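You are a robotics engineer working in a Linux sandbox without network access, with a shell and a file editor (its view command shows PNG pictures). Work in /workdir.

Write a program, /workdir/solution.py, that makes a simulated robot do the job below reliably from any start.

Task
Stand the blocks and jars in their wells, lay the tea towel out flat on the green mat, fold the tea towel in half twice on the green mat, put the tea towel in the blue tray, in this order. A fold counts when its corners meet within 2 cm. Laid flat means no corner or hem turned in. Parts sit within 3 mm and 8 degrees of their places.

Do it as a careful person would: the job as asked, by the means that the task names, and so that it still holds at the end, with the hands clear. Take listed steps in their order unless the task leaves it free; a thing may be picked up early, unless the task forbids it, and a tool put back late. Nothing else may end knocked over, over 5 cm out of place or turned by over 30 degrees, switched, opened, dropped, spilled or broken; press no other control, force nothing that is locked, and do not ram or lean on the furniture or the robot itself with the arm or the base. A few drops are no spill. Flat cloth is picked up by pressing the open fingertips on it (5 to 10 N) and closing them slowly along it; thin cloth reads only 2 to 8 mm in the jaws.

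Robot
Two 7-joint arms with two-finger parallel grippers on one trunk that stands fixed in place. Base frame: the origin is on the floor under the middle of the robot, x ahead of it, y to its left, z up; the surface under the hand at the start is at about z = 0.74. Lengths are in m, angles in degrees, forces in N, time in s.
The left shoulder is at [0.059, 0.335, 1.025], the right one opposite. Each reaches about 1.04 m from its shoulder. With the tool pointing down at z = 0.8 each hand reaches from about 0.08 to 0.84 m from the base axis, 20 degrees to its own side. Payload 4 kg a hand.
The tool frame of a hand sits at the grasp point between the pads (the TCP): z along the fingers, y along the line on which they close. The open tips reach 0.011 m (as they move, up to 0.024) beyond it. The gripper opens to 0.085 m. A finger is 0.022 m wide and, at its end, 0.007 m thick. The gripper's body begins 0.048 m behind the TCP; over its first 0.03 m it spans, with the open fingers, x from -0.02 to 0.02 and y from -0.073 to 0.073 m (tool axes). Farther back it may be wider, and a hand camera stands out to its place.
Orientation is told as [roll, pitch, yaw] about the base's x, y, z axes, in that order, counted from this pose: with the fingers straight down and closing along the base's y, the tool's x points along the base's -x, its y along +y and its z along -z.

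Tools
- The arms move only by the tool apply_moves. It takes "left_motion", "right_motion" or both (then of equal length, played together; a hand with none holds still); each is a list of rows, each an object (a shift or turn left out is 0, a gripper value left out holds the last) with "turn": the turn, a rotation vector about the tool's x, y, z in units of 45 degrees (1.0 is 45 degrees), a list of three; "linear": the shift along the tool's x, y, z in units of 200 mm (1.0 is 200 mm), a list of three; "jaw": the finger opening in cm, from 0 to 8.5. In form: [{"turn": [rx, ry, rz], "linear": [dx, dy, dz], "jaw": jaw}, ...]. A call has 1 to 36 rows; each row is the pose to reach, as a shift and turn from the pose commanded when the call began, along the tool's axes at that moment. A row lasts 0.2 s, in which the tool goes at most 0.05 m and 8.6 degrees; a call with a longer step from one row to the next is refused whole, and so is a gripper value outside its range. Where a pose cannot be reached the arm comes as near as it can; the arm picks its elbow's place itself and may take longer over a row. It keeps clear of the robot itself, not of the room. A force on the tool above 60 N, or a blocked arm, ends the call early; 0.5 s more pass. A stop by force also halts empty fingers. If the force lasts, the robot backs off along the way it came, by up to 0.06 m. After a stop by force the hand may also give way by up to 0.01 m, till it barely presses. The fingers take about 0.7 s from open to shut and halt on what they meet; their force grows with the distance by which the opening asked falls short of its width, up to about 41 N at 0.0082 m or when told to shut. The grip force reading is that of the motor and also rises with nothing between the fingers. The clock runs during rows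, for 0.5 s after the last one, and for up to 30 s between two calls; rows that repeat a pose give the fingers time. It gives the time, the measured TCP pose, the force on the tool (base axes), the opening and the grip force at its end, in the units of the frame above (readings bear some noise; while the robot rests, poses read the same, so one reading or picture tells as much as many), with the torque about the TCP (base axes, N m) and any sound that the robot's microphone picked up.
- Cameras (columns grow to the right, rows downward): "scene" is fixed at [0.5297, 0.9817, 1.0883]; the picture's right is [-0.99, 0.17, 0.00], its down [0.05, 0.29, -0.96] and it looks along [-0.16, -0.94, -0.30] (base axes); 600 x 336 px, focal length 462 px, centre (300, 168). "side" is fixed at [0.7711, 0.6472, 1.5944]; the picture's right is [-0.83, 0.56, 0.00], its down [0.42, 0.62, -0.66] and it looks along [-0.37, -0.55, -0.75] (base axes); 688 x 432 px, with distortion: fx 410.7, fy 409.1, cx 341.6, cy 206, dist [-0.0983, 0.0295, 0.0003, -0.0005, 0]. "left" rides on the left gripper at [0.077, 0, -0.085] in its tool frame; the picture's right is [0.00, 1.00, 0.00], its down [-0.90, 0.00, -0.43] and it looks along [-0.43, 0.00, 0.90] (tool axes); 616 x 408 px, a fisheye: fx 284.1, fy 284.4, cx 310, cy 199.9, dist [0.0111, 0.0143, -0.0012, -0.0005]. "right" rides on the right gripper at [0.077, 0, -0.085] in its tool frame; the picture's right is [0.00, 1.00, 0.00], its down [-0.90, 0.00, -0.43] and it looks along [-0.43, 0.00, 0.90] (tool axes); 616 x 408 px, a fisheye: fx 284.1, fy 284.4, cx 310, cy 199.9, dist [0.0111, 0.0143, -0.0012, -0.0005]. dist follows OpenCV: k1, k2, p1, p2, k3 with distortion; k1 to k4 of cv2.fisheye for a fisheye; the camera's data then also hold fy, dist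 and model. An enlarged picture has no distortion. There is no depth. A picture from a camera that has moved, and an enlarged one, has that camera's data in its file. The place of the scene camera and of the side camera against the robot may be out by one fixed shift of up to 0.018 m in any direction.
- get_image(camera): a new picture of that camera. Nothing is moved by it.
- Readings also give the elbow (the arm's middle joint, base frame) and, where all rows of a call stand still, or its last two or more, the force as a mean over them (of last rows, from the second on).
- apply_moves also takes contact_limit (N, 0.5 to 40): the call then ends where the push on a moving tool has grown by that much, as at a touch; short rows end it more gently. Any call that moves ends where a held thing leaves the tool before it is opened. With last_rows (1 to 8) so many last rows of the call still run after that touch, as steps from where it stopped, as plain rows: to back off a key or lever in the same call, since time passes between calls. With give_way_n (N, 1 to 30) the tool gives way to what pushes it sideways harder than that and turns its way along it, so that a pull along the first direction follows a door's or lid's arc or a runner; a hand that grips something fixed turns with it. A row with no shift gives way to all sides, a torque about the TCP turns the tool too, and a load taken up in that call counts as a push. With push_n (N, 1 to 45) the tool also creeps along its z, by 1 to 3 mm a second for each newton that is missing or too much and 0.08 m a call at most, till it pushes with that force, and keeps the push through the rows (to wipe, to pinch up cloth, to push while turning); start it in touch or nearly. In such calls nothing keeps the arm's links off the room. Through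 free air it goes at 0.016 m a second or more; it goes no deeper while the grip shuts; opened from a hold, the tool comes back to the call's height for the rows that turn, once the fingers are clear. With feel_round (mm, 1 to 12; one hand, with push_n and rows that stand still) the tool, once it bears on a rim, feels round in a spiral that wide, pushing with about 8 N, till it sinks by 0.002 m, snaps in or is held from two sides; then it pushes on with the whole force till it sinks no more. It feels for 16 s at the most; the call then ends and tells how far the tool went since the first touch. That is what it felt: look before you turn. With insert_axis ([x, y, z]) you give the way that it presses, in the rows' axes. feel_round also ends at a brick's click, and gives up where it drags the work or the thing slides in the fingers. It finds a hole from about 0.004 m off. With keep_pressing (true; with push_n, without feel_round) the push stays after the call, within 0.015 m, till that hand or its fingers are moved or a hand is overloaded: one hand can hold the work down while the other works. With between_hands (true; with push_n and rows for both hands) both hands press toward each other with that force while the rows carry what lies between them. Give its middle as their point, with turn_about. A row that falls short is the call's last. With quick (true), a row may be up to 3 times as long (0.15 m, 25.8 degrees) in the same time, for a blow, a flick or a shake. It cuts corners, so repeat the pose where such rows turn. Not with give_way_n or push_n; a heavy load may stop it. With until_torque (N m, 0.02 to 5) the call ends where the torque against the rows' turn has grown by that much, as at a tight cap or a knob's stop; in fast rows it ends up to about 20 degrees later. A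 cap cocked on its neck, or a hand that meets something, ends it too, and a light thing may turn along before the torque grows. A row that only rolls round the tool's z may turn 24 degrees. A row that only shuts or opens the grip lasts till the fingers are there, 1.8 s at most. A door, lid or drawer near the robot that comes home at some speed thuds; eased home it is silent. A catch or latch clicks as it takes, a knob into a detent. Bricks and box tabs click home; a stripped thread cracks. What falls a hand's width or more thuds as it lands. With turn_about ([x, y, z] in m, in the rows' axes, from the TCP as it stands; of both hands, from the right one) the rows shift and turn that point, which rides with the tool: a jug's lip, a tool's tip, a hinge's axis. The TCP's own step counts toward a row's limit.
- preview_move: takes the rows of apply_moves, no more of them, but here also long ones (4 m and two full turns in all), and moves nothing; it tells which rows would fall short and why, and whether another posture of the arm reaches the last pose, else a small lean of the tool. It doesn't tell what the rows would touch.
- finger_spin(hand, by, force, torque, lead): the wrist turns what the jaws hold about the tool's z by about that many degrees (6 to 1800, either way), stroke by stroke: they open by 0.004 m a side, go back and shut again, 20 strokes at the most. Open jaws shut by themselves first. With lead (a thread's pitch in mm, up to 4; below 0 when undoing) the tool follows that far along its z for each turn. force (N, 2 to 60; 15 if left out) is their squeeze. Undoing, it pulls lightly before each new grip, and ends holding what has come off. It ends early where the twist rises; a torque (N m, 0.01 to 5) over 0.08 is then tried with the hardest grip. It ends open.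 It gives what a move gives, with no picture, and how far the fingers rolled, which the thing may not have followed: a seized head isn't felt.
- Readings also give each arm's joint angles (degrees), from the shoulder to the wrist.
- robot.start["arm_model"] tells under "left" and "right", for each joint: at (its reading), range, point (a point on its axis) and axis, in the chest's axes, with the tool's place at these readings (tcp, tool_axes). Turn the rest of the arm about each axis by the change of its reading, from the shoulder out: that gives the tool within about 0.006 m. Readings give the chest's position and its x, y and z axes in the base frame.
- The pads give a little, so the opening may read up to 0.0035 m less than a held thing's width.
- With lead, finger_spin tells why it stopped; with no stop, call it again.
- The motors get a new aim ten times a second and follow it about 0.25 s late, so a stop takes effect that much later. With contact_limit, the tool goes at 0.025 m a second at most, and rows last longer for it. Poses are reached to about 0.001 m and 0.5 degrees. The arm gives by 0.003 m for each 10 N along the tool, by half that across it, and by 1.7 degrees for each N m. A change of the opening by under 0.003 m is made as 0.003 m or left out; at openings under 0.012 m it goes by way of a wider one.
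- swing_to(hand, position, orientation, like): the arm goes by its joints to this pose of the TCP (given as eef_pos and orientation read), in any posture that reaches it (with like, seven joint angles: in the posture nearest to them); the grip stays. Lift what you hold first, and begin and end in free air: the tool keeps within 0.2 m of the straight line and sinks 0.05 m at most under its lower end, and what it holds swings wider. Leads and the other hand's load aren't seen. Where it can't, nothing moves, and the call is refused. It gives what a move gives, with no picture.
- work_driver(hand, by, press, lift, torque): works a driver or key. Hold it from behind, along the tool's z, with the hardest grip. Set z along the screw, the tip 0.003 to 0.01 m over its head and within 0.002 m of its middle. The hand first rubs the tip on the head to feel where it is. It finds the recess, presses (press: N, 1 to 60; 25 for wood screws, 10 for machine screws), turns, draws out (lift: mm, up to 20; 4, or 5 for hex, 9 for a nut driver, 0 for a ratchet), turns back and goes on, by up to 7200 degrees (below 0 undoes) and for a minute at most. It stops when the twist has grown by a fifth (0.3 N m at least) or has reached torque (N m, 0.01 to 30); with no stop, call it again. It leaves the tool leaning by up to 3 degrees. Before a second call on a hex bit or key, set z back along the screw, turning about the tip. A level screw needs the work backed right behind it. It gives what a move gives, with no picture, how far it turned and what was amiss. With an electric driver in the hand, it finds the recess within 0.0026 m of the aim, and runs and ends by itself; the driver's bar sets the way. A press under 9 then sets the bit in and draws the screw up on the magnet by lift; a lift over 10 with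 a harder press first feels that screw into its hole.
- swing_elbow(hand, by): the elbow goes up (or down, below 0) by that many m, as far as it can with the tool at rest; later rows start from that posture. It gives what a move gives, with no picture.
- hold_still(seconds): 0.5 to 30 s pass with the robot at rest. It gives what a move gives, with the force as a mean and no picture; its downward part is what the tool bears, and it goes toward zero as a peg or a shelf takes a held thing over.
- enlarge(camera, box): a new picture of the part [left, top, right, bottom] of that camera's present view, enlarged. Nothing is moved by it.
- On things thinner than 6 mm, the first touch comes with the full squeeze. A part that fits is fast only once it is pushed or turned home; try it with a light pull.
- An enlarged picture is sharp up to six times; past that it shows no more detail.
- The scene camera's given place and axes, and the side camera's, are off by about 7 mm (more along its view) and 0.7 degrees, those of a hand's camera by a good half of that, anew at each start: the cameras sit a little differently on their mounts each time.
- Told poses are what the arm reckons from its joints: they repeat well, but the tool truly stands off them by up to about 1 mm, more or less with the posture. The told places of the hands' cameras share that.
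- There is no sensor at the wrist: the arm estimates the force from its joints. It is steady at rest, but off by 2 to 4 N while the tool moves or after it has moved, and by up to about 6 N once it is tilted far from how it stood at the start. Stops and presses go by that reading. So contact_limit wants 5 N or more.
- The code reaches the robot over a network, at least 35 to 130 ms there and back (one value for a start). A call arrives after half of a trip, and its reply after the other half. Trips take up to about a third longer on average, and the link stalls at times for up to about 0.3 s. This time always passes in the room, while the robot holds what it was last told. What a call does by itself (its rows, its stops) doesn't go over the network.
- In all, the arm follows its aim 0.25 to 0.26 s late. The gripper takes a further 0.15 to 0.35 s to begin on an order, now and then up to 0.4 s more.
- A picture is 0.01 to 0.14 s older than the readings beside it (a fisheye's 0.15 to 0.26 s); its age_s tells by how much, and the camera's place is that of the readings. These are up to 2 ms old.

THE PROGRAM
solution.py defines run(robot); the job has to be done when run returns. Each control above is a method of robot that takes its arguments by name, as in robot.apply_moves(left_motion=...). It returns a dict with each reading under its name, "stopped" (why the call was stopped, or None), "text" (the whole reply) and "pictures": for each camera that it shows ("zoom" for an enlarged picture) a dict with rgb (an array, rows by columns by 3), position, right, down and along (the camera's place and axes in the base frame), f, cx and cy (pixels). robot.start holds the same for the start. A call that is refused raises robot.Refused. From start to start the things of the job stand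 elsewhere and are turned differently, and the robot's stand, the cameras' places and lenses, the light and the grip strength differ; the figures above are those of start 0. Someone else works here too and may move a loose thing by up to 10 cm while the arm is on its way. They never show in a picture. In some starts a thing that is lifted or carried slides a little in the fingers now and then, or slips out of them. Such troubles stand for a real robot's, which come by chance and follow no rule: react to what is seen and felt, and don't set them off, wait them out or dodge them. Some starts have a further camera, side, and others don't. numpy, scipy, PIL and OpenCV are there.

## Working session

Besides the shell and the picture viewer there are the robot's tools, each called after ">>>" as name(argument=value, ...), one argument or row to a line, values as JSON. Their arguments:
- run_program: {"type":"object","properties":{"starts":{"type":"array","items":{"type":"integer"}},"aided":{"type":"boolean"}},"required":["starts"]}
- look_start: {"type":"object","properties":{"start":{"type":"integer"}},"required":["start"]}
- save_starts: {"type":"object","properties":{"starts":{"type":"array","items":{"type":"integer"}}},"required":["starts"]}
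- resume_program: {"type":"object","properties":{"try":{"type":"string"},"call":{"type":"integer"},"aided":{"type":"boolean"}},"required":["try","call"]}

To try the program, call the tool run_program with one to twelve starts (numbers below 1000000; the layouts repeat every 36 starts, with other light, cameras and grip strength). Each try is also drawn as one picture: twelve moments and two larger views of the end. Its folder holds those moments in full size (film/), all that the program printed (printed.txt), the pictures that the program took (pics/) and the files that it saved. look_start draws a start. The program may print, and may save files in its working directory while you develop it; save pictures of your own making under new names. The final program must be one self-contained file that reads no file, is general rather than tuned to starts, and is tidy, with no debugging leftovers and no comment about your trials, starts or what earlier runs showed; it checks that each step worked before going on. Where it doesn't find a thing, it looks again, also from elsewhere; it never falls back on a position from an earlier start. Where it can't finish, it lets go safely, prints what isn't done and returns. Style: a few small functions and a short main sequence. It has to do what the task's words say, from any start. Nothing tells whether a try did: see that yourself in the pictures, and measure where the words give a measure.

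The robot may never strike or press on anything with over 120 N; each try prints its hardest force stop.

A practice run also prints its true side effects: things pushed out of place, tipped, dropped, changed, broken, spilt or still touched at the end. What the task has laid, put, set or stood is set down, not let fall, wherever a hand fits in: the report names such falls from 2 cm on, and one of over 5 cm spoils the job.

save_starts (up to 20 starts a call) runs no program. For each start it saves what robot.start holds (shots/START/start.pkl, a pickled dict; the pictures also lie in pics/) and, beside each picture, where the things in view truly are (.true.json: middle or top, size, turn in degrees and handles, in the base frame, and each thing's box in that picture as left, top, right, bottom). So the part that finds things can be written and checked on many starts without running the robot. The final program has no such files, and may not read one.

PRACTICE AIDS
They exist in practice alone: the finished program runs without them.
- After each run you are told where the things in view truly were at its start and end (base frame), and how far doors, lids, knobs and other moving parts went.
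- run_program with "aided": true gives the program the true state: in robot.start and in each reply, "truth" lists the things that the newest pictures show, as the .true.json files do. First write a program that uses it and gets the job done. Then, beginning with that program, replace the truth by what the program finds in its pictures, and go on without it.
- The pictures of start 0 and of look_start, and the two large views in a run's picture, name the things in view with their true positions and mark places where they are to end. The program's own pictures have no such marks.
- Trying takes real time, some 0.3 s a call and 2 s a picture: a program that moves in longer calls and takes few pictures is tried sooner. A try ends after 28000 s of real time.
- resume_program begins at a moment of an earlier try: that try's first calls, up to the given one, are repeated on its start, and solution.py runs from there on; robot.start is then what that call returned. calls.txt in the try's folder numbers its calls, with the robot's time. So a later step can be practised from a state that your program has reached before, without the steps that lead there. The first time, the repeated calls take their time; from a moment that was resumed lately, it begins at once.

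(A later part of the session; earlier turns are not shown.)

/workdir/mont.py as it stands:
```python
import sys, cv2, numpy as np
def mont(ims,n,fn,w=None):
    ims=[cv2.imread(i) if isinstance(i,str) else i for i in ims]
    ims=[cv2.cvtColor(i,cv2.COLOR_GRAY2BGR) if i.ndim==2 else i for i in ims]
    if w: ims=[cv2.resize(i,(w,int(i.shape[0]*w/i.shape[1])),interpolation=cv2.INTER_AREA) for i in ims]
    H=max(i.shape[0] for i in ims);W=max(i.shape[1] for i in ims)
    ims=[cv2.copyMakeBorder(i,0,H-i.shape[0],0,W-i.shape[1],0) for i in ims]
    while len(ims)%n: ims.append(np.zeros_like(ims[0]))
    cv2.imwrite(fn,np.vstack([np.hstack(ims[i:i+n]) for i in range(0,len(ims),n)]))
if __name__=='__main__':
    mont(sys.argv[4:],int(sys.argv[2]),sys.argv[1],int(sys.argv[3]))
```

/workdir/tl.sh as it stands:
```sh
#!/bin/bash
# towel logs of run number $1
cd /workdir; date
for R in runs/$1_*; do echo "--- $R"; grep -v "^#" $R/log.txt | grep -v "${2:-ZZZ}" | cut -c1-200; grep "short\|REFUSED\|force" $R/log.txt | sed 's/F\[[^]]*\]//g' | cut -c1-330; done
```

```bash
cd /workdir; ./tl.sh 017
```

```text
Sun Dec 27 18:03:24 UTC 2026
--- runs/017_start0
CAL [0.2654, 0.0071, 0.2631] [0.0051, -0.0028, -0.0036] [0.5021, 0.0703, 0.0933] 0.0003 [1.338, 1.3208, 1.2889]
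SEE 22 area 0.24 tips [0.28, 1.05, 0.08, -0.47, 0.4, 1.0] motifs 5 open False
TOWEL [[566 -49 741] [603 98 741] [464 170 741] [493 39 741]] 0.24 0.817
SEE 32 area 0.14 tips [0.0, 1.15, -0.08] motifs 2 open False
TOWEL [[519 -149 922] [514 17 741] [453 173 744] [516 -131 741]] 0.27 0.949
TOWEL hang [[350 -166 1024] [341 182 825] [342 309 1033] [338 -48 800]] 0.17 1.054
SEE 51 area 0.54 tips [0.07, 0.66, 0.7] motifs 8 open False
TOWEL [[649 -188 741] [457 181 741] [639 328 741] [444 -44 741]] 0.55 0.767
SEE 61 area 0.06 tips [-0.52, 0.42, 0.66, 1.0, -0.39] motifs 0 open False
TOWEL [[494 -157 919] [450 35 751] [575 29 741] [463 -23 741]] 0.2 0.944
TROUBLE the arm did not arrive (stopped in row 6 (left hand): the arm was blocked; the commanded pose is now the measured one)
45)
    ~~~~~~~~~~^^^^^^^^^^^^^^^^^^^^^^^^^^^^^^^^^^^^^^^^^^^
  File "solution.py", line 620, in drape
    self.carry([at(end - way * (hang + lead), top)], line, span)
    ~~~~~~~~~~^^^^^^^^^^^^^^^^^^^^^^^^^^^^^^^^^^^^^^^^^^^^^^^^^^
  File "solution.py", line 614, in carry
    self.arms.go(paths, step=step, **options)
    ~~~~~~~~~~~~^^^^^^^^^^^^^^^^^^^^^^^^^^^^^
  File "solution.py", line 200, in go
    raise Trouble(f"the arm did not arrive ({stopped})")
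<run_path>.Trouble: the arm did not arrive (stopped in row 6 (left hand): the arm was blocked; the commanded pose is now the measured one)

--- runs/017_start1
CAL [0.1586, 0.0673, 0.1798] [0.0039, -0.0037, 0.0002] [0.4024, 0.1197, -0.24] 0.0003 [1.2179, 1.2727, 1.3976]
SEE 22 area 0.24 tips [0.03, 1.0, 0.12, 0.07, 0.02, 1.0] motifs 5 open False
TOWEL [[486 -2 741] [491 150 742] [338 188 741] [368 60 745]] 0.25 0.817
SEE 32 area 0.12 tips [-0.76, 1.0, -0.17, -1.38] motifs 1 open False
TOWEL [[441 -101 925] [450 102 742] [366 206 741] [444 -49 751]] 0.22 0.951
TOWEL hang [[586 -117 1027] [585 229 814] [578 347 1038] [540 16 808]] 0.21 1.055
SEE 51 area 0.53 tips [-0.8, 0.72, -0.54, 1.15, 1.08, 0.6] motifs 7 open False
TOWEL [[281 -123 749] [485 196 744] [262 369 749] [432 12 746]] 0.52 0.784
TOWEL hang [[228 -47 1068] [239 288 1064] [222 351 808] [211 -69 790]] 0.24 1.079
SEE 71 area 0.79 tips [0.96, 1.03, 0.44] motifs 13 open False
TOWEL [[549 -74 742] [572 321 741] [352 348 743] [260 -67 746]] 0.78 0.78
TOWEL hang [[239 -48 1061] [229 287 1062] [231 346 809] [202 -78 789]] 0.19 1.082
SEE 91 area 0.82 tips [0.69, 0.98, 1.0, 0.6] motifs 13 open False
TOWEL [[564 -63 741] [561 323 741] [311 351 745] [273 -75 745]] 0.81 0.776
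TOWEL hang [[240 -55 1040] [231 276 1046] [171 336 799] [198 -98 801]] 0.15 1.074
SEE 111 area 0.86 tips [0.12, 1.12, -0.51, 0.42, 0.93] motifs 15 open False
TOWEL [[564 -4 741] [552 352 744] [264 357 745] [278 -73 745]] 0.86 0.774
TROUBLE the arm did not arrive (fell short)
 way, self.mat.left, 0.29, 0.04, 0.335)
    ~~~~~~~~~~^^^^^^^^^^^^^^^^^^^^^^^^^^^^^^^^^^^^^^^^^^^^^^^^^^^^^^^^^^^^^^^^^^^^^^^^^^^^^^^^^^^^^^^^^^
  File "solution.py", line 620, in drape
    self.carry([at(end - way * (hang + lead), top)], line, span)
    ~~~~~~~~~~^^^^^^^^^^^^^^^^^^^^^^^^^^^^^^^^^^^^^^^^^^^^^^^^^^
  File "solution.py", line 614, in carry
    self.arms.go(paths, step=step, **options)
    ~~~~~~~~~~~~^^^^^^^^^^^^^^^^^^^^^^^^^^^^^
  File "solution.py", line 200, in go
    raise Trouble(f"the arm did not arrive ({stopped})")
<run_path>.Trouble: the arm did not arrive (fell short)

TROUBLE the arm did not arrive (fell short)
<run_path>.Trouble: the arm did not arrive (fell short)
--- runs/017_start2
CAL [-0.1178, -0.6182, 0.0348] [0.0008, -0.0011, -0.0011] [0.5531, 0.02, -0.0007] 0.0004 [0.8482, 0.8485, 0.8722]
SEE 22 area 0.24 tips [0.0, 0.08, 1.0, -0.6, -0.21, 0.03, 0.36] motifs 1 open False
TOWEL [[577 -88 741] [580 77 741] [445 108 741] [500 -67 741]] 0.23 0.813
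TROUBLE the towel is not in view
ack (most recent call last):
  File "solution.py", line 815, in run
    t=w.flatten(); log('== FLAT'); w.fold_across(t); t=w.survey(); log('== FOLD1'); w.fold_again(t); w.survey(); log('== FOLD2'); w.into_tray()
  File "solution.py", line 684, in flatten
    self.pull_out(towel)
    ~~~~~~~~~~~~~^^^^^^^
  File "solution.py", line 638, in pull_out
    towel = Towel(self.eye.look(at(self.mat.place(ahead, 0.12), TABLE_Z), self.mat.turn - 180, 0.30, 30), self.mat)
  File "solution.py", line 453, in __init__
    raise Trouble("the towel is not in view")
<run_path>.Trouble: the towel is not in view

--- runs/017_start21
CAL [0.0876, 0.4893, -0.1628] [0.0017, -0.0043, -0.0053] [0.6023, 0.1702, -0.0502] 0.0002 [1.3194, 1.3084, 1.4872]
SEE 22 area 0.23 tips [1.0, 0.16, -0.01, 1.01, -0.06, -0.75, 0.0] motifs 3 open False
TOWEL [[734 57 741] [743 190 742] [584 252 741] [664 104 785]] 0.23 0.809
TROUBLE the arm did not arrive (fell short)
, unit(tip.hem + tip.side))})
    ~~~~~~~~~~^^^^^^^^^^^^^^^^^^^^^^^^^^^^^^^^^^^^^^^^^^^^^^^^^^^^^^^^^^^^^^^^^^^^^^^^^^^^^^^^^^^^^^^^^^^^^^^^^^^
  File "solution.py", line 591, in pinch
    self.touch_down(pinches)
    ~~~~~~~~~~~~~~~^^^^^^^^^
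  File "solution.py", line 578, in touch_down
    self.arms.go({hand: pose.moved(0.01 * UP) for hand, pose in poses.items()})
    ~~~~~~~~~~~~^^^^^^^^^^^^^^^^^^^^^^^^^^^^^^^^^^^^^^^^^^^^^^^^^^^^^^^^^^^^^^^
  File "solution.py", line 200, in go
    raise Trouble(f"the arm did not arrive ({stopped})")
<run_path>.Trouble: the arm did not arrive (fell short)

# 26 mv 1s 74.0 r [0.7501 0.0885 0.8111] [-14.1 3.3 134.6]  w0.0505 g0 e[0.42 -0.12 1.08]  ['right hand out of reach, approached as far as the arm can: row 1 (row 1: joint 4 at its end (1 is at the shoulder); short by 0.006 m and 2.0 degrees)']
TROUBLE the arm did not arrive (fell short)
<run_path>.Trouble: the arm did not arrive (fell short)
```

```bash
cd /workdir; python3 mont.py v/m.png 4 450 runs/017_start0/t*.jpg runs/017_start1/t*.jpg runs/017_start2/t*.jpg; cl(){ sed 's/F\[[^]]*\]//g; s,\(\.[0-9]\{3\}\)[0-9],\1,g; s/ g[0-9]* / /g' | cut -c1-200; }; grep "^#" runs/017_start0/log.txt | tail -5 | cl;  grep "^#" runs/017_start1/log.txt | tail -4 | cl; grep "^# \(8[0-9]\|7[6-9]\) " runs/017_start1/log.txt | cl
```

```text
# 65 mv 9s 155.1 l [0.548 0.036 0.764] [0.3 0.1 176.2]  w0.050 e[0.35 0.17 1.28]  
# 66 mv 12s 157.4 l [0.548 0.011 0.768] [0.2 0.5 175.8]  w0.009 e[0.35 0.15 1.28]  
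# 67 mv 10s 158.9 l [0.545 0.012 0.881] [-0.3 0.2 175.8]  w0.003 e[0.31 0.17 1.32]  
# 68 mv 16s 161.8 l [0.500 0.255 1.050] [1.0 -0.1 -180.0]  w0.002 e[0.2 0.31 1.42] | r [0.5 -0.112 1.050] [-0.7 0.0 -179.6]  w0.004 e[0.22 -0.24 1.41]  
# 69 mv 7s 164.0 l [0.328 0.243 1.065] [9.0 -0.5 -177.5]  w0.002 e[0.03 0.34 1.44] | r [0.332 -0.137 1.067] [-2.7 0.3 -178.2]  w0.002 e[0.08 -0.32 1.45] stopped in row 6 (left hand): the arm was block
# 117 mv 3s 242.0 l [0.545 0.317 0.762] [-0.1 -0.1 -176.5]  w0.050 e[0.36 0.33 1.32] | r [0.559 0.009 0.762] [-0.2 0.4 -170.3]  w0.050 e[0.35 -0.14 1.26]  
# 118 mv 14s 246.3 l [0.549 0.292 0.765] [0.2 0.5 -176.8]  w0.003 e[0.36 0.31 1.32] | r [0.557 0.034 0.766] [0.2 0.7 -170.3]  w0.009 e[0.35 -0.13 1.25]  
# 119 mv 5s 247.5 l [0.547 0.292 0.839] [0.1 0.0 -176.7]  w0.003 e[0.31 0.31 1.36] | r [0.555 0.033 0.836] [-0.1 0.1 -170.3]  w0.004 e[0.33 -0.14 1.29]  
# 120 mv 11s 251.1 l [0.217 0.265 1.081] [3.9 -0.2 -178.8]  w0.005 e[-0.09 0.36 1.42] | r [0.219 -0.034 1.084] [-2.1 0.8 -171.9]  w0.004 e[0.07 -0.32 1.44]  
# 76 mv 3s 169.6 l [0.561 0.292 0.771] [0.1 -0.1 174.6]  w0.050 e[0.36 0.31 1.32] | r [0.534 -0.049 0.771] [0.0 0.0 176.0]  w0.049 e[0.34 -0.17 1.3]  
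# 77 mv 3s 170.5 l [0.560 0.292 0.762] [-0.2 0.3 174.6]  w0.050 e[0.36 0.31 1.32] | r [0.536 -0.049 0.762] [-0.1 0.0 176.0]  w0.050 e[0.35 -0.17 1.29]  
# 78 mv 10s 172.9 l [0.559 0.266 0.765] [0.0 0.6 174.7]  w0.009 e[0.36 0.3 1.32] | r [0.540 -0.022 0.765] [-0.8 0.3 175.9]  w0.009 e[0.34 -0.16 1.28]  
# 79 mv 7s 174.2 l [0.558 0.267 0.837] [-0.2 0.6 174.8]  w0.003 e[0.32 0.3 1.35] | r [0.538 -0.023 0.838] [-0.1 0.2 175.9]  w0.008 e[0.32 -0.17 1.32]  
# 80 mv 14s 177.6 l [0.221 0.286 1.083] [0.0 -0.4 178.3]  w0.003 e[-0.08 0.36 1.42] | r [0.221 -0.045 1.082] [-0.1 -0.3 179.5]  w0.008 e[0.08 -0.32 1.45]  
# 81 hold_still 5s 178.6   
# 82 get_image 2s    
# 83 mv 22s 184.3 l [0.552 0.287 0.768] [-0.2 -0.2 178.6]  w0.003 e[0.36 0.31 1.32] | r [0.552 -0.049 0.771] [0.2 0.1 179.4]  w0.003 e[0.35 -0.18 1.29]  
# 84 mv 4s 185.6 l [0.553 0.312 0.767] [-0.1 -0.2 178.6]  w0.049 e[0.36 0.32 1.32] | r [0.552 -0.075 0.769] [-0.1 0.4 179.3]  w0.050 e[0.35 -0.19 1.29]  
# 85 mv 2s 186.6 l [0.552 0.312 0.827] [-0.1 0.1 178.5]  w0.049 e[0.32 0.32 1.35] | r [0.552 -0.075 0.829] [0.0 0.4 179.4]  w0.050 e[0.33 -0.2 1.32]  
# 86 mv 2s 188.3 r [0.552 -0.074 0.899] [0.0 0.4 179.4]  w0.050 e[0.3 -0.21 1.35]  
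# 87 swing_to 4s 191.3 r [0.399 -0.400 0.969] [0.2 0.1 179.8]  w0.050 e[0.13 -0.35 1.44]  
# 88 mv 1s 192.3 l [0.552 0.312 0.9] [-0.1 0.0 178.6]  w0.049 e[0.29 0.33 1.38]  
# 89 swing_to 2s 194.6 l [0.402 0.119 1.049] [0.1 0.0 179.6]  w0.049 e[0.15 0.29 1.43]  
```

View /workdir/v/m.png

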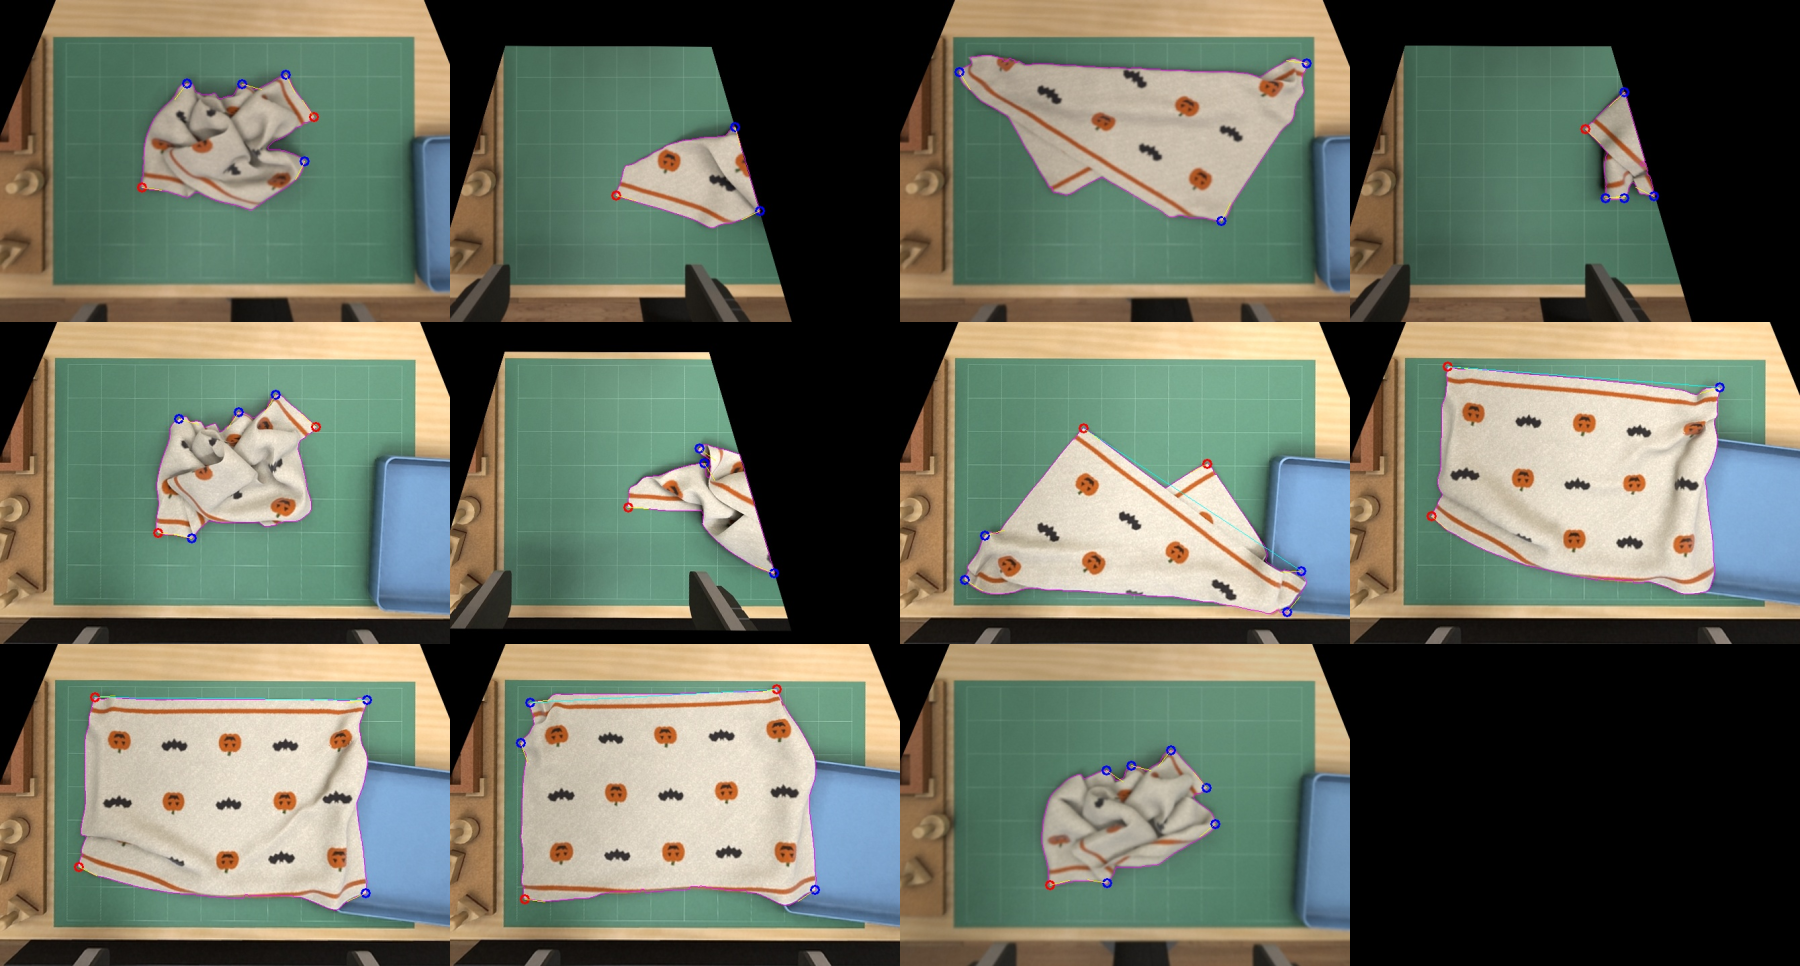

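```bash
cd /workdir && ls && wc -l src/*.py && cat src/core.py
```

```text
last.sh
mont.py
pics
runs
shots
solution.py
src
start0
tl.sh
v
  224 src/core.py
   48 src/dev.py
  107 src/dev0.py
   14 src/e1.py
   28 src/e2.py
   43 src/e3.py
    8 src/e4.py
   18 src/off.py
  344 src/towel.py
  193 src/vision.py
   20 src/x.py
 1047 total
"""Seat the printing blocks and ink jars, then flatten the tea towel, fold it twice and put it in the tray."""
from dataclasses import dataclass, field, replace

import cv2
import numpy as np
from scipy import ndimage
from scipy.optimize import least_squares
from scipy.spatial.transform import Rotation

HANDS = ("left", "right")
SHOULDER = {"left": np.array([0.06, 0.33, 1.025]), "right": np.array([0.06, -0.33, 1.025])}
UPPER_ARM, FOREARM, HAND_LENGTH = 0.4208, 0.3143, 0.3095
FINGERS_DOWN = np.diag([-1.0, 1.0, -1.0])
UP = np.array([0.0, 0.0, 1.0])
TABLE_Z = 0.74
FREE_Z = 0.90
WIDE = 0.085


class Trouble(Exception):
    """A step did not work out."""


# ---------------------------------------------------------------- geometry

def unit(v):
    return np.asarray(v, float) / max(np.linalg.norm(v), 1e-12)


def heading(v):
    return float(np.degrees(np.arctan2(v[1], v[0])))


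def direction(degrees):
    return np.array([np.cos(np.radians(degrees)), np.sin(np.radians(degrees))])


def left_of(v):
    return np.array([-v[1], v[0]])


def at(xy, z):
    return np.array([xy[0], xy[1], z])


def wrap(angle, period=360.0):
    return (angle + period / 2) % period - period / 2


def turn(rotation_vector):
    return Rotation.from_rotvec(rotation_vector).as_matrix()


def about_z(degrees):
    return turn(UP * np.radians(degrees))


def leaning(lean):
    """The turn that swings the downward direction toward `lean` (x, y), by its length in degrees."""
    return turn(np.radians([lean[1], -lean[0], 0.0]))


def lean_of(downward):
    return unit(downward[:2]) * np.degrees(np.arccos(np.clip(-unit(downward)[2], -1, 1)))


# ---------------------------------------------------------------- the arms

@dataclass
class Pose:
    """A tool pose. The yaw is not wrapped, so a move between two poses winds the wrist the intended way."""
    pos: np.ndarray
    yaw: float
    lean: np.ndarray = field(default_factory=lambda: np.zeros(2))
    jaw: float = None

    @property
    def axes(self):
        return leaning(self.lean) @ about_z(self.yaw) @ FINGERS_DOWN

    def moved(self, shift, **changes):
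        return replace(self, pos=self.pos + shift, **changes)

    def toward(self, other, share):
        return Pose(self.pos + (other.pos - self.pos) * share, self.yaw + (other.yaw - self.yaw) * share,
                    self.lean + (other.lean - self.lean) * share, other.jaw)


def pose_from(pos, axes, near_yaw):
    lean = lean_of(axes[:, 2])
    yaw = heading((leaning(lean).T @ axes @ FINGERS_DOWN)[:, 0])
    return Pose(np.array(pos, float), near_yaw + wrap(yaw - near_yaw), lean)


def easy_yaw(hand, pos, yaw, period=180.0, near=None):
    """Of the yaws equal to `yaw` modulo `period`, one well inside the wrist's range (the nearest to `near`)."""
    middle = heading(np.asarray(pos)[:2] - SHOULDER[hand][:2]) - 180
    options = middle + wrap(yaw - middle, period) + period * np.arange(-6, 7)
    options = options[np.abs(options - middle) <= max(150, period / 2)]
    return float(options[np.argmin(np.abs(options - (middle if near is None else near)))])


def posture(hand, pose):
    """The wrist's distance from the shoulder and rough joint angles for a pose, with the elbow up."""
    to_wrist = pose.pos - HAND_LENGTH * pose.axes[:, 2] - SHOULDER[hand]
    span, azimuth = np.linalg.norm(to_wrist), heading(to_wrist)
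    shoulder_angle, wrist_angle = (np.degrees(np.arccos(np.clip((a * a + span * span - b * b) / (2 * a * span), -1, 1)))
                                   for a, b in ((UPPER_ARM, FOREARM), (FOREARM, UPPER_ARM)))
    upper_arm = np.degrees(np.arccos(to_wrist[2] / span)) - shoulder_angle
    elbow = shoulder_angle + wrist_angle
    forearm = at(direction(azimuth) * np.sin(np.radians(upper_arm + elbow)), np.cos(np.radians(upper_arm + elbow)))
    wrist = np.degrees(np.arccos(np.clip(forearm @ pose.axes[:, 2], -1, 1)))
    side = -1 if hand == "left" else 1
    return span, [side * azimuth, upper_arm, 0.0, elbow, 0.0, wrist, side * (pose.yaw - azimuth + 180)]


def arm_margin(hand, pose):
    """How far, roughly in degrees, the elbow and wrist stay from their stops; below 0 the pose is out of reach."""
    span, joints = posture(hand, pose)
    return min((0.722 - span) * 400, (span - 0.262) * 400, 112 - joints[5])


def reachable(hand, pose, way=None):
    """The pose, with the fingers leaning as far as its reach needs: along `way`, or else in line with the shoulder."""
    way = unit((pose.pos - SHOULDER[hand])[:2] if way is None else way)
    options = (replace(pose, lean=pose.lean + way * extra) for extra in sorted(range(-40, 62), key=abs))
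    return next((p for p in options if arm_margin(hand, p) >= 0), pose)


class Arms:
    """The robot with its latest readings, driven by poses in the base frame."""

    def __init__(self, robot):
        self.robot = robot
        self.reading = robot.start
        self.yaw = {hand: 0.0 for hand in HANDS}

    def pose(self, hand):
        axes = Rotation.from_euler("xyz", self.reading[hand + "_orientation"], degrees=True).as_matrix()
        return pose_from(self.reading[hand + "_eef_pos"], axes @ FINGERS_DOWN, self.yaw[hand])

    def width(self, hand):
        return self.reading[hand + "_width"]

    def force(self, hand):
        return np.array(self.reading[hand + "_ft_force"])

    def rest(self, seconds=0.5):
        self.reading = self.robot.hold_still(seconds=seconds)

    def play(self, paths, **options):
        """Runs one call of rows through the given poses; tells why it was stopped, if it was."""
        motions = {}
        for hand, path in paths.items():
            start = self.pose(hand)
            motions[hand + "_motion"] = [self.row(start, pose) for pose in path]
        self.reading = self.robot.apply_moves(**motions, **options)
        for hand, path in paths.items():
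            self.yaw[hand] = min(path, key=lambda pose: np.linalg.norm(pose.axes - self.pose(hand).axes)).yaw
        return self.reading["stopped"]

    @staticmethod
    def row(start, pose):
        row = {"linear": (start.axes.T @ (pose.pos - start.pos) / 0.2).tolist(),
               "turn": (Rotation.from_matrix(start.axes.T @ pose.axes).as_rotvec() / (np.pi / 4)).tolist()}
        if pose.jaw is not None:
            row["jaw"] = float(np.clip(pose.jaw, 0, WIDE) * 100)
        return row

    def move(self, goals, step=0.045, **options):
        """Takes each hand through its poses in step with the other; tells why it was stopped, if it was."""
        legs = {hand: [self.pose(hand)] + (goal if isinstance(goal, list) else [goal]) for hand, goal in goals.items()}
        paths = {hand: [] for hand in legs}
        for i in range(1, max(map(len, legs.values()))):
            ends = {hand: (leg[min(i, len(leg)) - 1], leg[min(i, len(leg) - 1)]) for hand, leg in legs.items()}
            count = max(self.rows_between(a, b, step) for a, b in ends.values())
            for hand, (a, b) in ends.items():
                paths[hand] += [a.toward(b, (k + 1) / count) for k in range(count)]
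        total = len(next(iter(paths.values())))
        size = int(np.ceil(total / np.ceil(total / 36)))
        for first in range(0, total, size):
            part = {hand: path[first:first + size] for hand, path in paths.items()}
            stopped = self.play(part, **options)
            if stopped:
                return stopped
            if any(self.rows_between(self.pose(hand), path[-1], 0.012, 4.0) > 1 for hand, path in part.items()):
                return "fell short"
        return None

    @staticmethod
    def rows_between(a, b, step, degrees=8.2):
        angle = np.hypot(b.yaw - a.yaw, np.linalg.norm(b.lean - a.lean))
        stretch = 1 + 0.3 * np.sin(np.radians(max(np.linalg.norm(a.lean), np.linalg.norm(b.lean)) / 2))
        return max(1, int(np.ceil(np.linalg.norm(b.pos - a.pos) / step)), int(np.ceil(angle * stretch / degrees)))

    def go(self, goals, **options):
        """A move that has to arrive."""
        stopped = self.move(goals, **options)
        if stopped:
            raise Trouble(f"the arm did not arrive ({stopped})")

    def swing(self, hand, pose):
        """Takes a hand through free air to a pose, joint by joint, and leaves its elbow up."""
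        angles = Rotation.from_matrix(pose.axes @ FINGERS_DOWN).as_euler("xyz", degrees=True)
        try:
            self.reading = self.robot.swing_to(hand=hand, position=pose.pos.tolist(), orientation=angles.tolist(),
                                               like=[float(angle) for angle in posture(hand, pose)[1]])
        except self.robot.Refused:
            return self.go({hand: pose})
        self.yaw[hand] = pose.yaw
        if self.reading["stopped"]:
            raise Trouble(f"the arm did not arrive ({self.reading['stopped']})")

    def travel(self, hand, pose):
        """Takes a hand up, across in free air and down to a pose."""
        here = self.pose(hand)
        if here.pos[2] < FREE_Z - 0.01:
            self.go({hand: reachable(hand, replace(here, pos=at(here.pos, FREE_Z)))})
        self.swing(hand, reachable(hand, replace(pose, pos=at(pose.pos, max(pose.pos[2], FREE_Z)))))
        if pose.pos[2] < FREE_Z or (pose.jaw is not None and abs(pose.jaw - self.width(hand)) > 0.003):
            self.go({hand: pose})

    def set_jaws(self, widths):
        self.play({hand: [replace(self.pose(hand), jaw=width)] * 2 for hand, width in widths.items()})
```

```bash
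cd /workdir && cat src/vision.py
```

```text
# ---------------------------------------------------------------- pictures

MAT_SIZE = np.array([0.37, 0.54])
MAT_COLOUR = np.array([95.0, 140.0, 116.0])


def sample(image, pixels):
    """The image's values at pixel positions (any shape, the last axis being column and row); 0 outside."""
    flat = np.asarray(pixels, np.float32).reshape(-1, 2)
    padded = np.concatenate([flat, np.zeros((-len(flat) % 1024, 2), np.float32)]).reshape(-1, 1024, 2)
    values = cv2.remap(image, padded, None, cv2.INTER_LINEAR)
    return values.reshape((-1,) + image.shape[2:])[:len(flat)].reshape(np.shape(pixels)[:-1] + image.shape[2:])


def softened(errors, scale):
    """Errors for a least-squares fit in which those far over `scale` count for little."""
    return np.sign(errors) * scale * np.sqrt(np.log1p((errors / scale) ** 2))


def tints(rgb):
    """Red and blue against green, on a log scale and counted from the mat's colour."""
    level = np.log((rgb + 2.0) / (MAT_COLOUR + 2.0))
    return level[..., 0] - level[..., 1], level[..., 2] - level[..., 1]


def largest(mask):
    labels, count = ndimage.label(mask)
    return labels == 1 + np.argmax(np.bincount(labels.ravel())[1:]) if count else mask


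def opened(mask, size):
    disc = cv2.getStructuringElement(cv2.MORPH_ELLIPSE, (size, size))
    return cv2.morphologyEx(mask.astype(np.uint8), cv2.MORPH_OPEN, disc) > 0


def outline(mask):
    contours, _ = cv2.findContours(mask.astype(np.uint8), cv2.RETR_EXTERNAL, cv2.CHAIN_APPROX_NONE)
    return max(contours, key=len)[:, 0].astype(float)


class View:
    """An enlarged picture and its camera, corrected for how that truly sits on the hand."""

    def __init__(self, picture, mount=np.zeros(6), gain=np.ones(3)):
        self.picture = picture
        self.rgb = picture["rgb"].astype(np.float32) * np.float32(gain)
        self.focus, self.middle = picture["f"], np.array([picture["cx"], picture["cy"]]) - 0.5
        self.remount(mount)

    def remount(self, mount):
        told = np.column_stack([self.picture[key] for key in ("right", "down", "along")])
        self.axes, self.origin = told @ turn(mount[:3]), self.picture["position"] + told @ mount[3:]

    def project(self, points):
        local = (points - self.origin) @ self.axes
        return local[..., :2] / np.maximum(local[..., 2:], 1e-3) * self.focus + self.middle

    def on_level(self, pixels, z):
        """Where the rays through the pixels meet the level z."""
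        rays = np.insert((pixels - self.middle) / self.focus, 2, 1.0, axis=-1) @ self.axes.T
        return self.origin + rays * (z - self.origin[2]) / np.minimum(rays[..., 2:], -1e-3)


def green_patch(view):
    """The mat's pixels in a picture that is not yet colour-balanced."""
    red, green, blue = np.moveaxis(cv2.GaussianBlur(view.rgb, (0, 0), 1.5), -1, 0)
    return largest(opened((green > 1.15 * red) & (green > 1.04 * blue) & (green > 35), 5))


def mat_border(view):
    """Pixel positions, to a fraction, where the mat borders on the bare table."""
    smooth = cv2.GaussianBlur(view.rgb, (0, 0), 1.0)
    redness = smooth[..., 0] - 0.96 * smooth[..., 1]
    slope = np.dstack(np.gradient(redness)[::-1])
    points = outline(largest(opened(redness < 0, 5) & (tints(smooth)[1] < 0.2)))[::3]
    for _ in range(2):
        rise = sample(slope, points)
        points = points - np.clip(rise * (sample(redness, points) / (1 + (rise ** 2).sum(1)))[:, None], -1, 1)
    beyond = sample(smooth, points + 4 * rise / (1e-3 + np.linalg.norm(rise, axis=1, keepdims=True)))
    red, blue = tints(beyond)
    return points[(np.abs(red - 0.56) < 0.12) & (blue < 0) & (beyond[:, 1] > 80)]


def fit_mount(views, mat):
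    """The camera's offset on its hand, and the mat's middle and turn, that make all views agree on the mat."""
    borders = [mat_border(view) for view in views]
    leeway = np.array([0.008] * 3 + [0.005] * 3)

    def gaps(values):
        for view, border in zip(views, borders):
            view.remount(values[:6])
            local = (view.on_level(border, TABLE_Z) - at(values[6:8], 0)) @ about_z(values[8])
            yield (np.abs(local[:, :2]) - MAT_SIZE / 2).max(1)

    def misfit(values, scale):
        return np.concatenate([softened(gap, scale) / 0.004 for gap in gaps(values)] + [values[:6] / leeway])

    values = np.concatenate([np.zeros(6), mat])
    for scale in (0.01, 0.002, 0.001):
        values = least_squares(misfit, values, args=(scale,), x_scale=[*leeway, 0.005, 0.005, 1]).x
    return values[:6], values[6:], np.median(np.abs(np.concatenate(list(gaps(values)))))


class TopView:
    """A picture laid out on a level: one pixel to the millimetre, columns along x and rows along y."""

    def __init__(self, view, middle, size, z=TABLE_Z + 0.002):
        self.corner = np.asarray(middle)[:2] - np.asarray(size) / 2
        columns, rows = (np.arange(int(side * 1000)) for side in size)
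        self.xy = self.place(np.dstack(np.meshgrid(columns, rows)))
        self.rgb = sample(view.rgb, view.project(np.insert(self.xy, 2, z, axis=2)))

    def place(self, pixels):
        return self.corner + np.asarray(pixels) / 1000

    def read(self, image, xy):
        return sample(image.astype(np.float32), (np.asarray(xy) - self.corner) * 1000)


@dataclass
class Mat:
    middle: np.ndarray
    turn: float = 0.0

    @property
    def ahead(self):
        return direction(self.turn)

    @property
    def left(self):
        return direction(self.turn + 90)

    def place(self, ahead=0.0, left=0.0):
        return self.middle + ahead * self.ahead + left * self.left

    def local(self, xy):
        return (xy - self.middle) @ np.column_stack([self.ahead, self.left])


class Eye:
    """The camera on the left hand."""

    def __init__(self, arms):
        self.arms, self.mount, self.gain = arms, np.zeros(6), np.ones(3)
        self.lens, tool = arms.robot.start["pictures"]["left"], arms.pose("left")
        self.place = tool.axes.T @ (self.lens["position"] - tool.pos)
        self.axes = tool.axes.T @ np.column_stack([self.lens[key] for key in ("right", "down", "along")])

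    def picture(self, target, half_angle):
        """An enlarged view round a point, from where the hand is."""
        tool = self.arms.pose("left")
        ray = self.axes.T @ (tool.axes.T @ (target - tool.pos) - self.place)
        pixel = [self.lens["cx"], self.lens["cy"]] + self.lens["f"] * np.arccos(unit(ray)[2]) * unit(ray[:2])
        size, reach = np.array(self.lens["rgb"].shape[1::-1]), self.lens["f"] * np.radians(half_angle)
        box = [*np.clip(pixel - reach, 0, size - 40), *np.clip(pixel + reach, 40, size)]
        picture = self.arms.robot.enlarge(camera="left", box=[int(side) for side in box])["pictures"]["zoom"]
        return View(picture, self.mount, self.gain)

    def look(self, target, yaw, distance, half_angle, slant=12.0):
        """Brings the camera to that distance from a point, `slant` degrees off the vertical, and takes a view."""
        lens = target + distance * at(-direction(yaw) * np.sin(np.radians(slant)), np.cos(np.radians(slant)))
        pose = Pose(lens, easy_yaw("left", lens, yaw, 360), jaw=WIDE)
        self.arms.travel("left", reachable("left", pose.moved(-pose.axes @ self.place)))
        return self.picture(target, half_angle)

    def find_mat(self):
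        spots = [np.array(xy) for xy in ((0.5, 0.1), (0.45, 0.4), (0.45, -0.15))]
        for _ in range(6):
            view = self.look(at(spots.pop(0), TABLE_Z), -180, 0.42, 42)
            patch = green_patch(view)
            if patch.sum() > 2000:
                rim = view.on_level(outline(patch), TABLE_Z)[:, :2]
                middle, size, angle = cv2.minAreaRect(np.float32(rim * 1000))
                if np.abs(np.sort(size) / 1000 - MAT_SIZE).max() < 0.04:
                    self.gain = MAT_COLOUR / np.median(view.rgb[patch], axis=0)
                    return Mat(np.array(middle) / 1000, wrap(angle, 90))
                spots.insert(0, np.array(middle) / 1000)
            if not spots:
                break
        raise Trouble("the green mat was not found")

    def calibrate(self):
        """Finds the mat, and from several views of it how the camera truly sits."""
        mat = self.find_mat()
        stations = ((0, 0, -180, 0.40), (0, -0.08, -270, 0.36), (0.13, 0.22, -270, 0.25), (0.13, 0.22, -180, 0.25),
                    (0.13, 0.22, -90, 0.25), (0, 0.08, -90, 0.36), (0.05, 0.1, 0, 0.38))
        views = [self.look(at(mat.place(ahead, left), TABLE_Z), yaw, distance, 38, 18)
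                 for ahead, left, yaw, distance in stations]
        self.mount, found, error = fit_mount(views, [*mat.middle, mat.turn])
        log('CAL', np.degrees(self.mount[:3]), self.mount[3:], found, error, self.gain)
        return Mat(found[:2], found[2])
```

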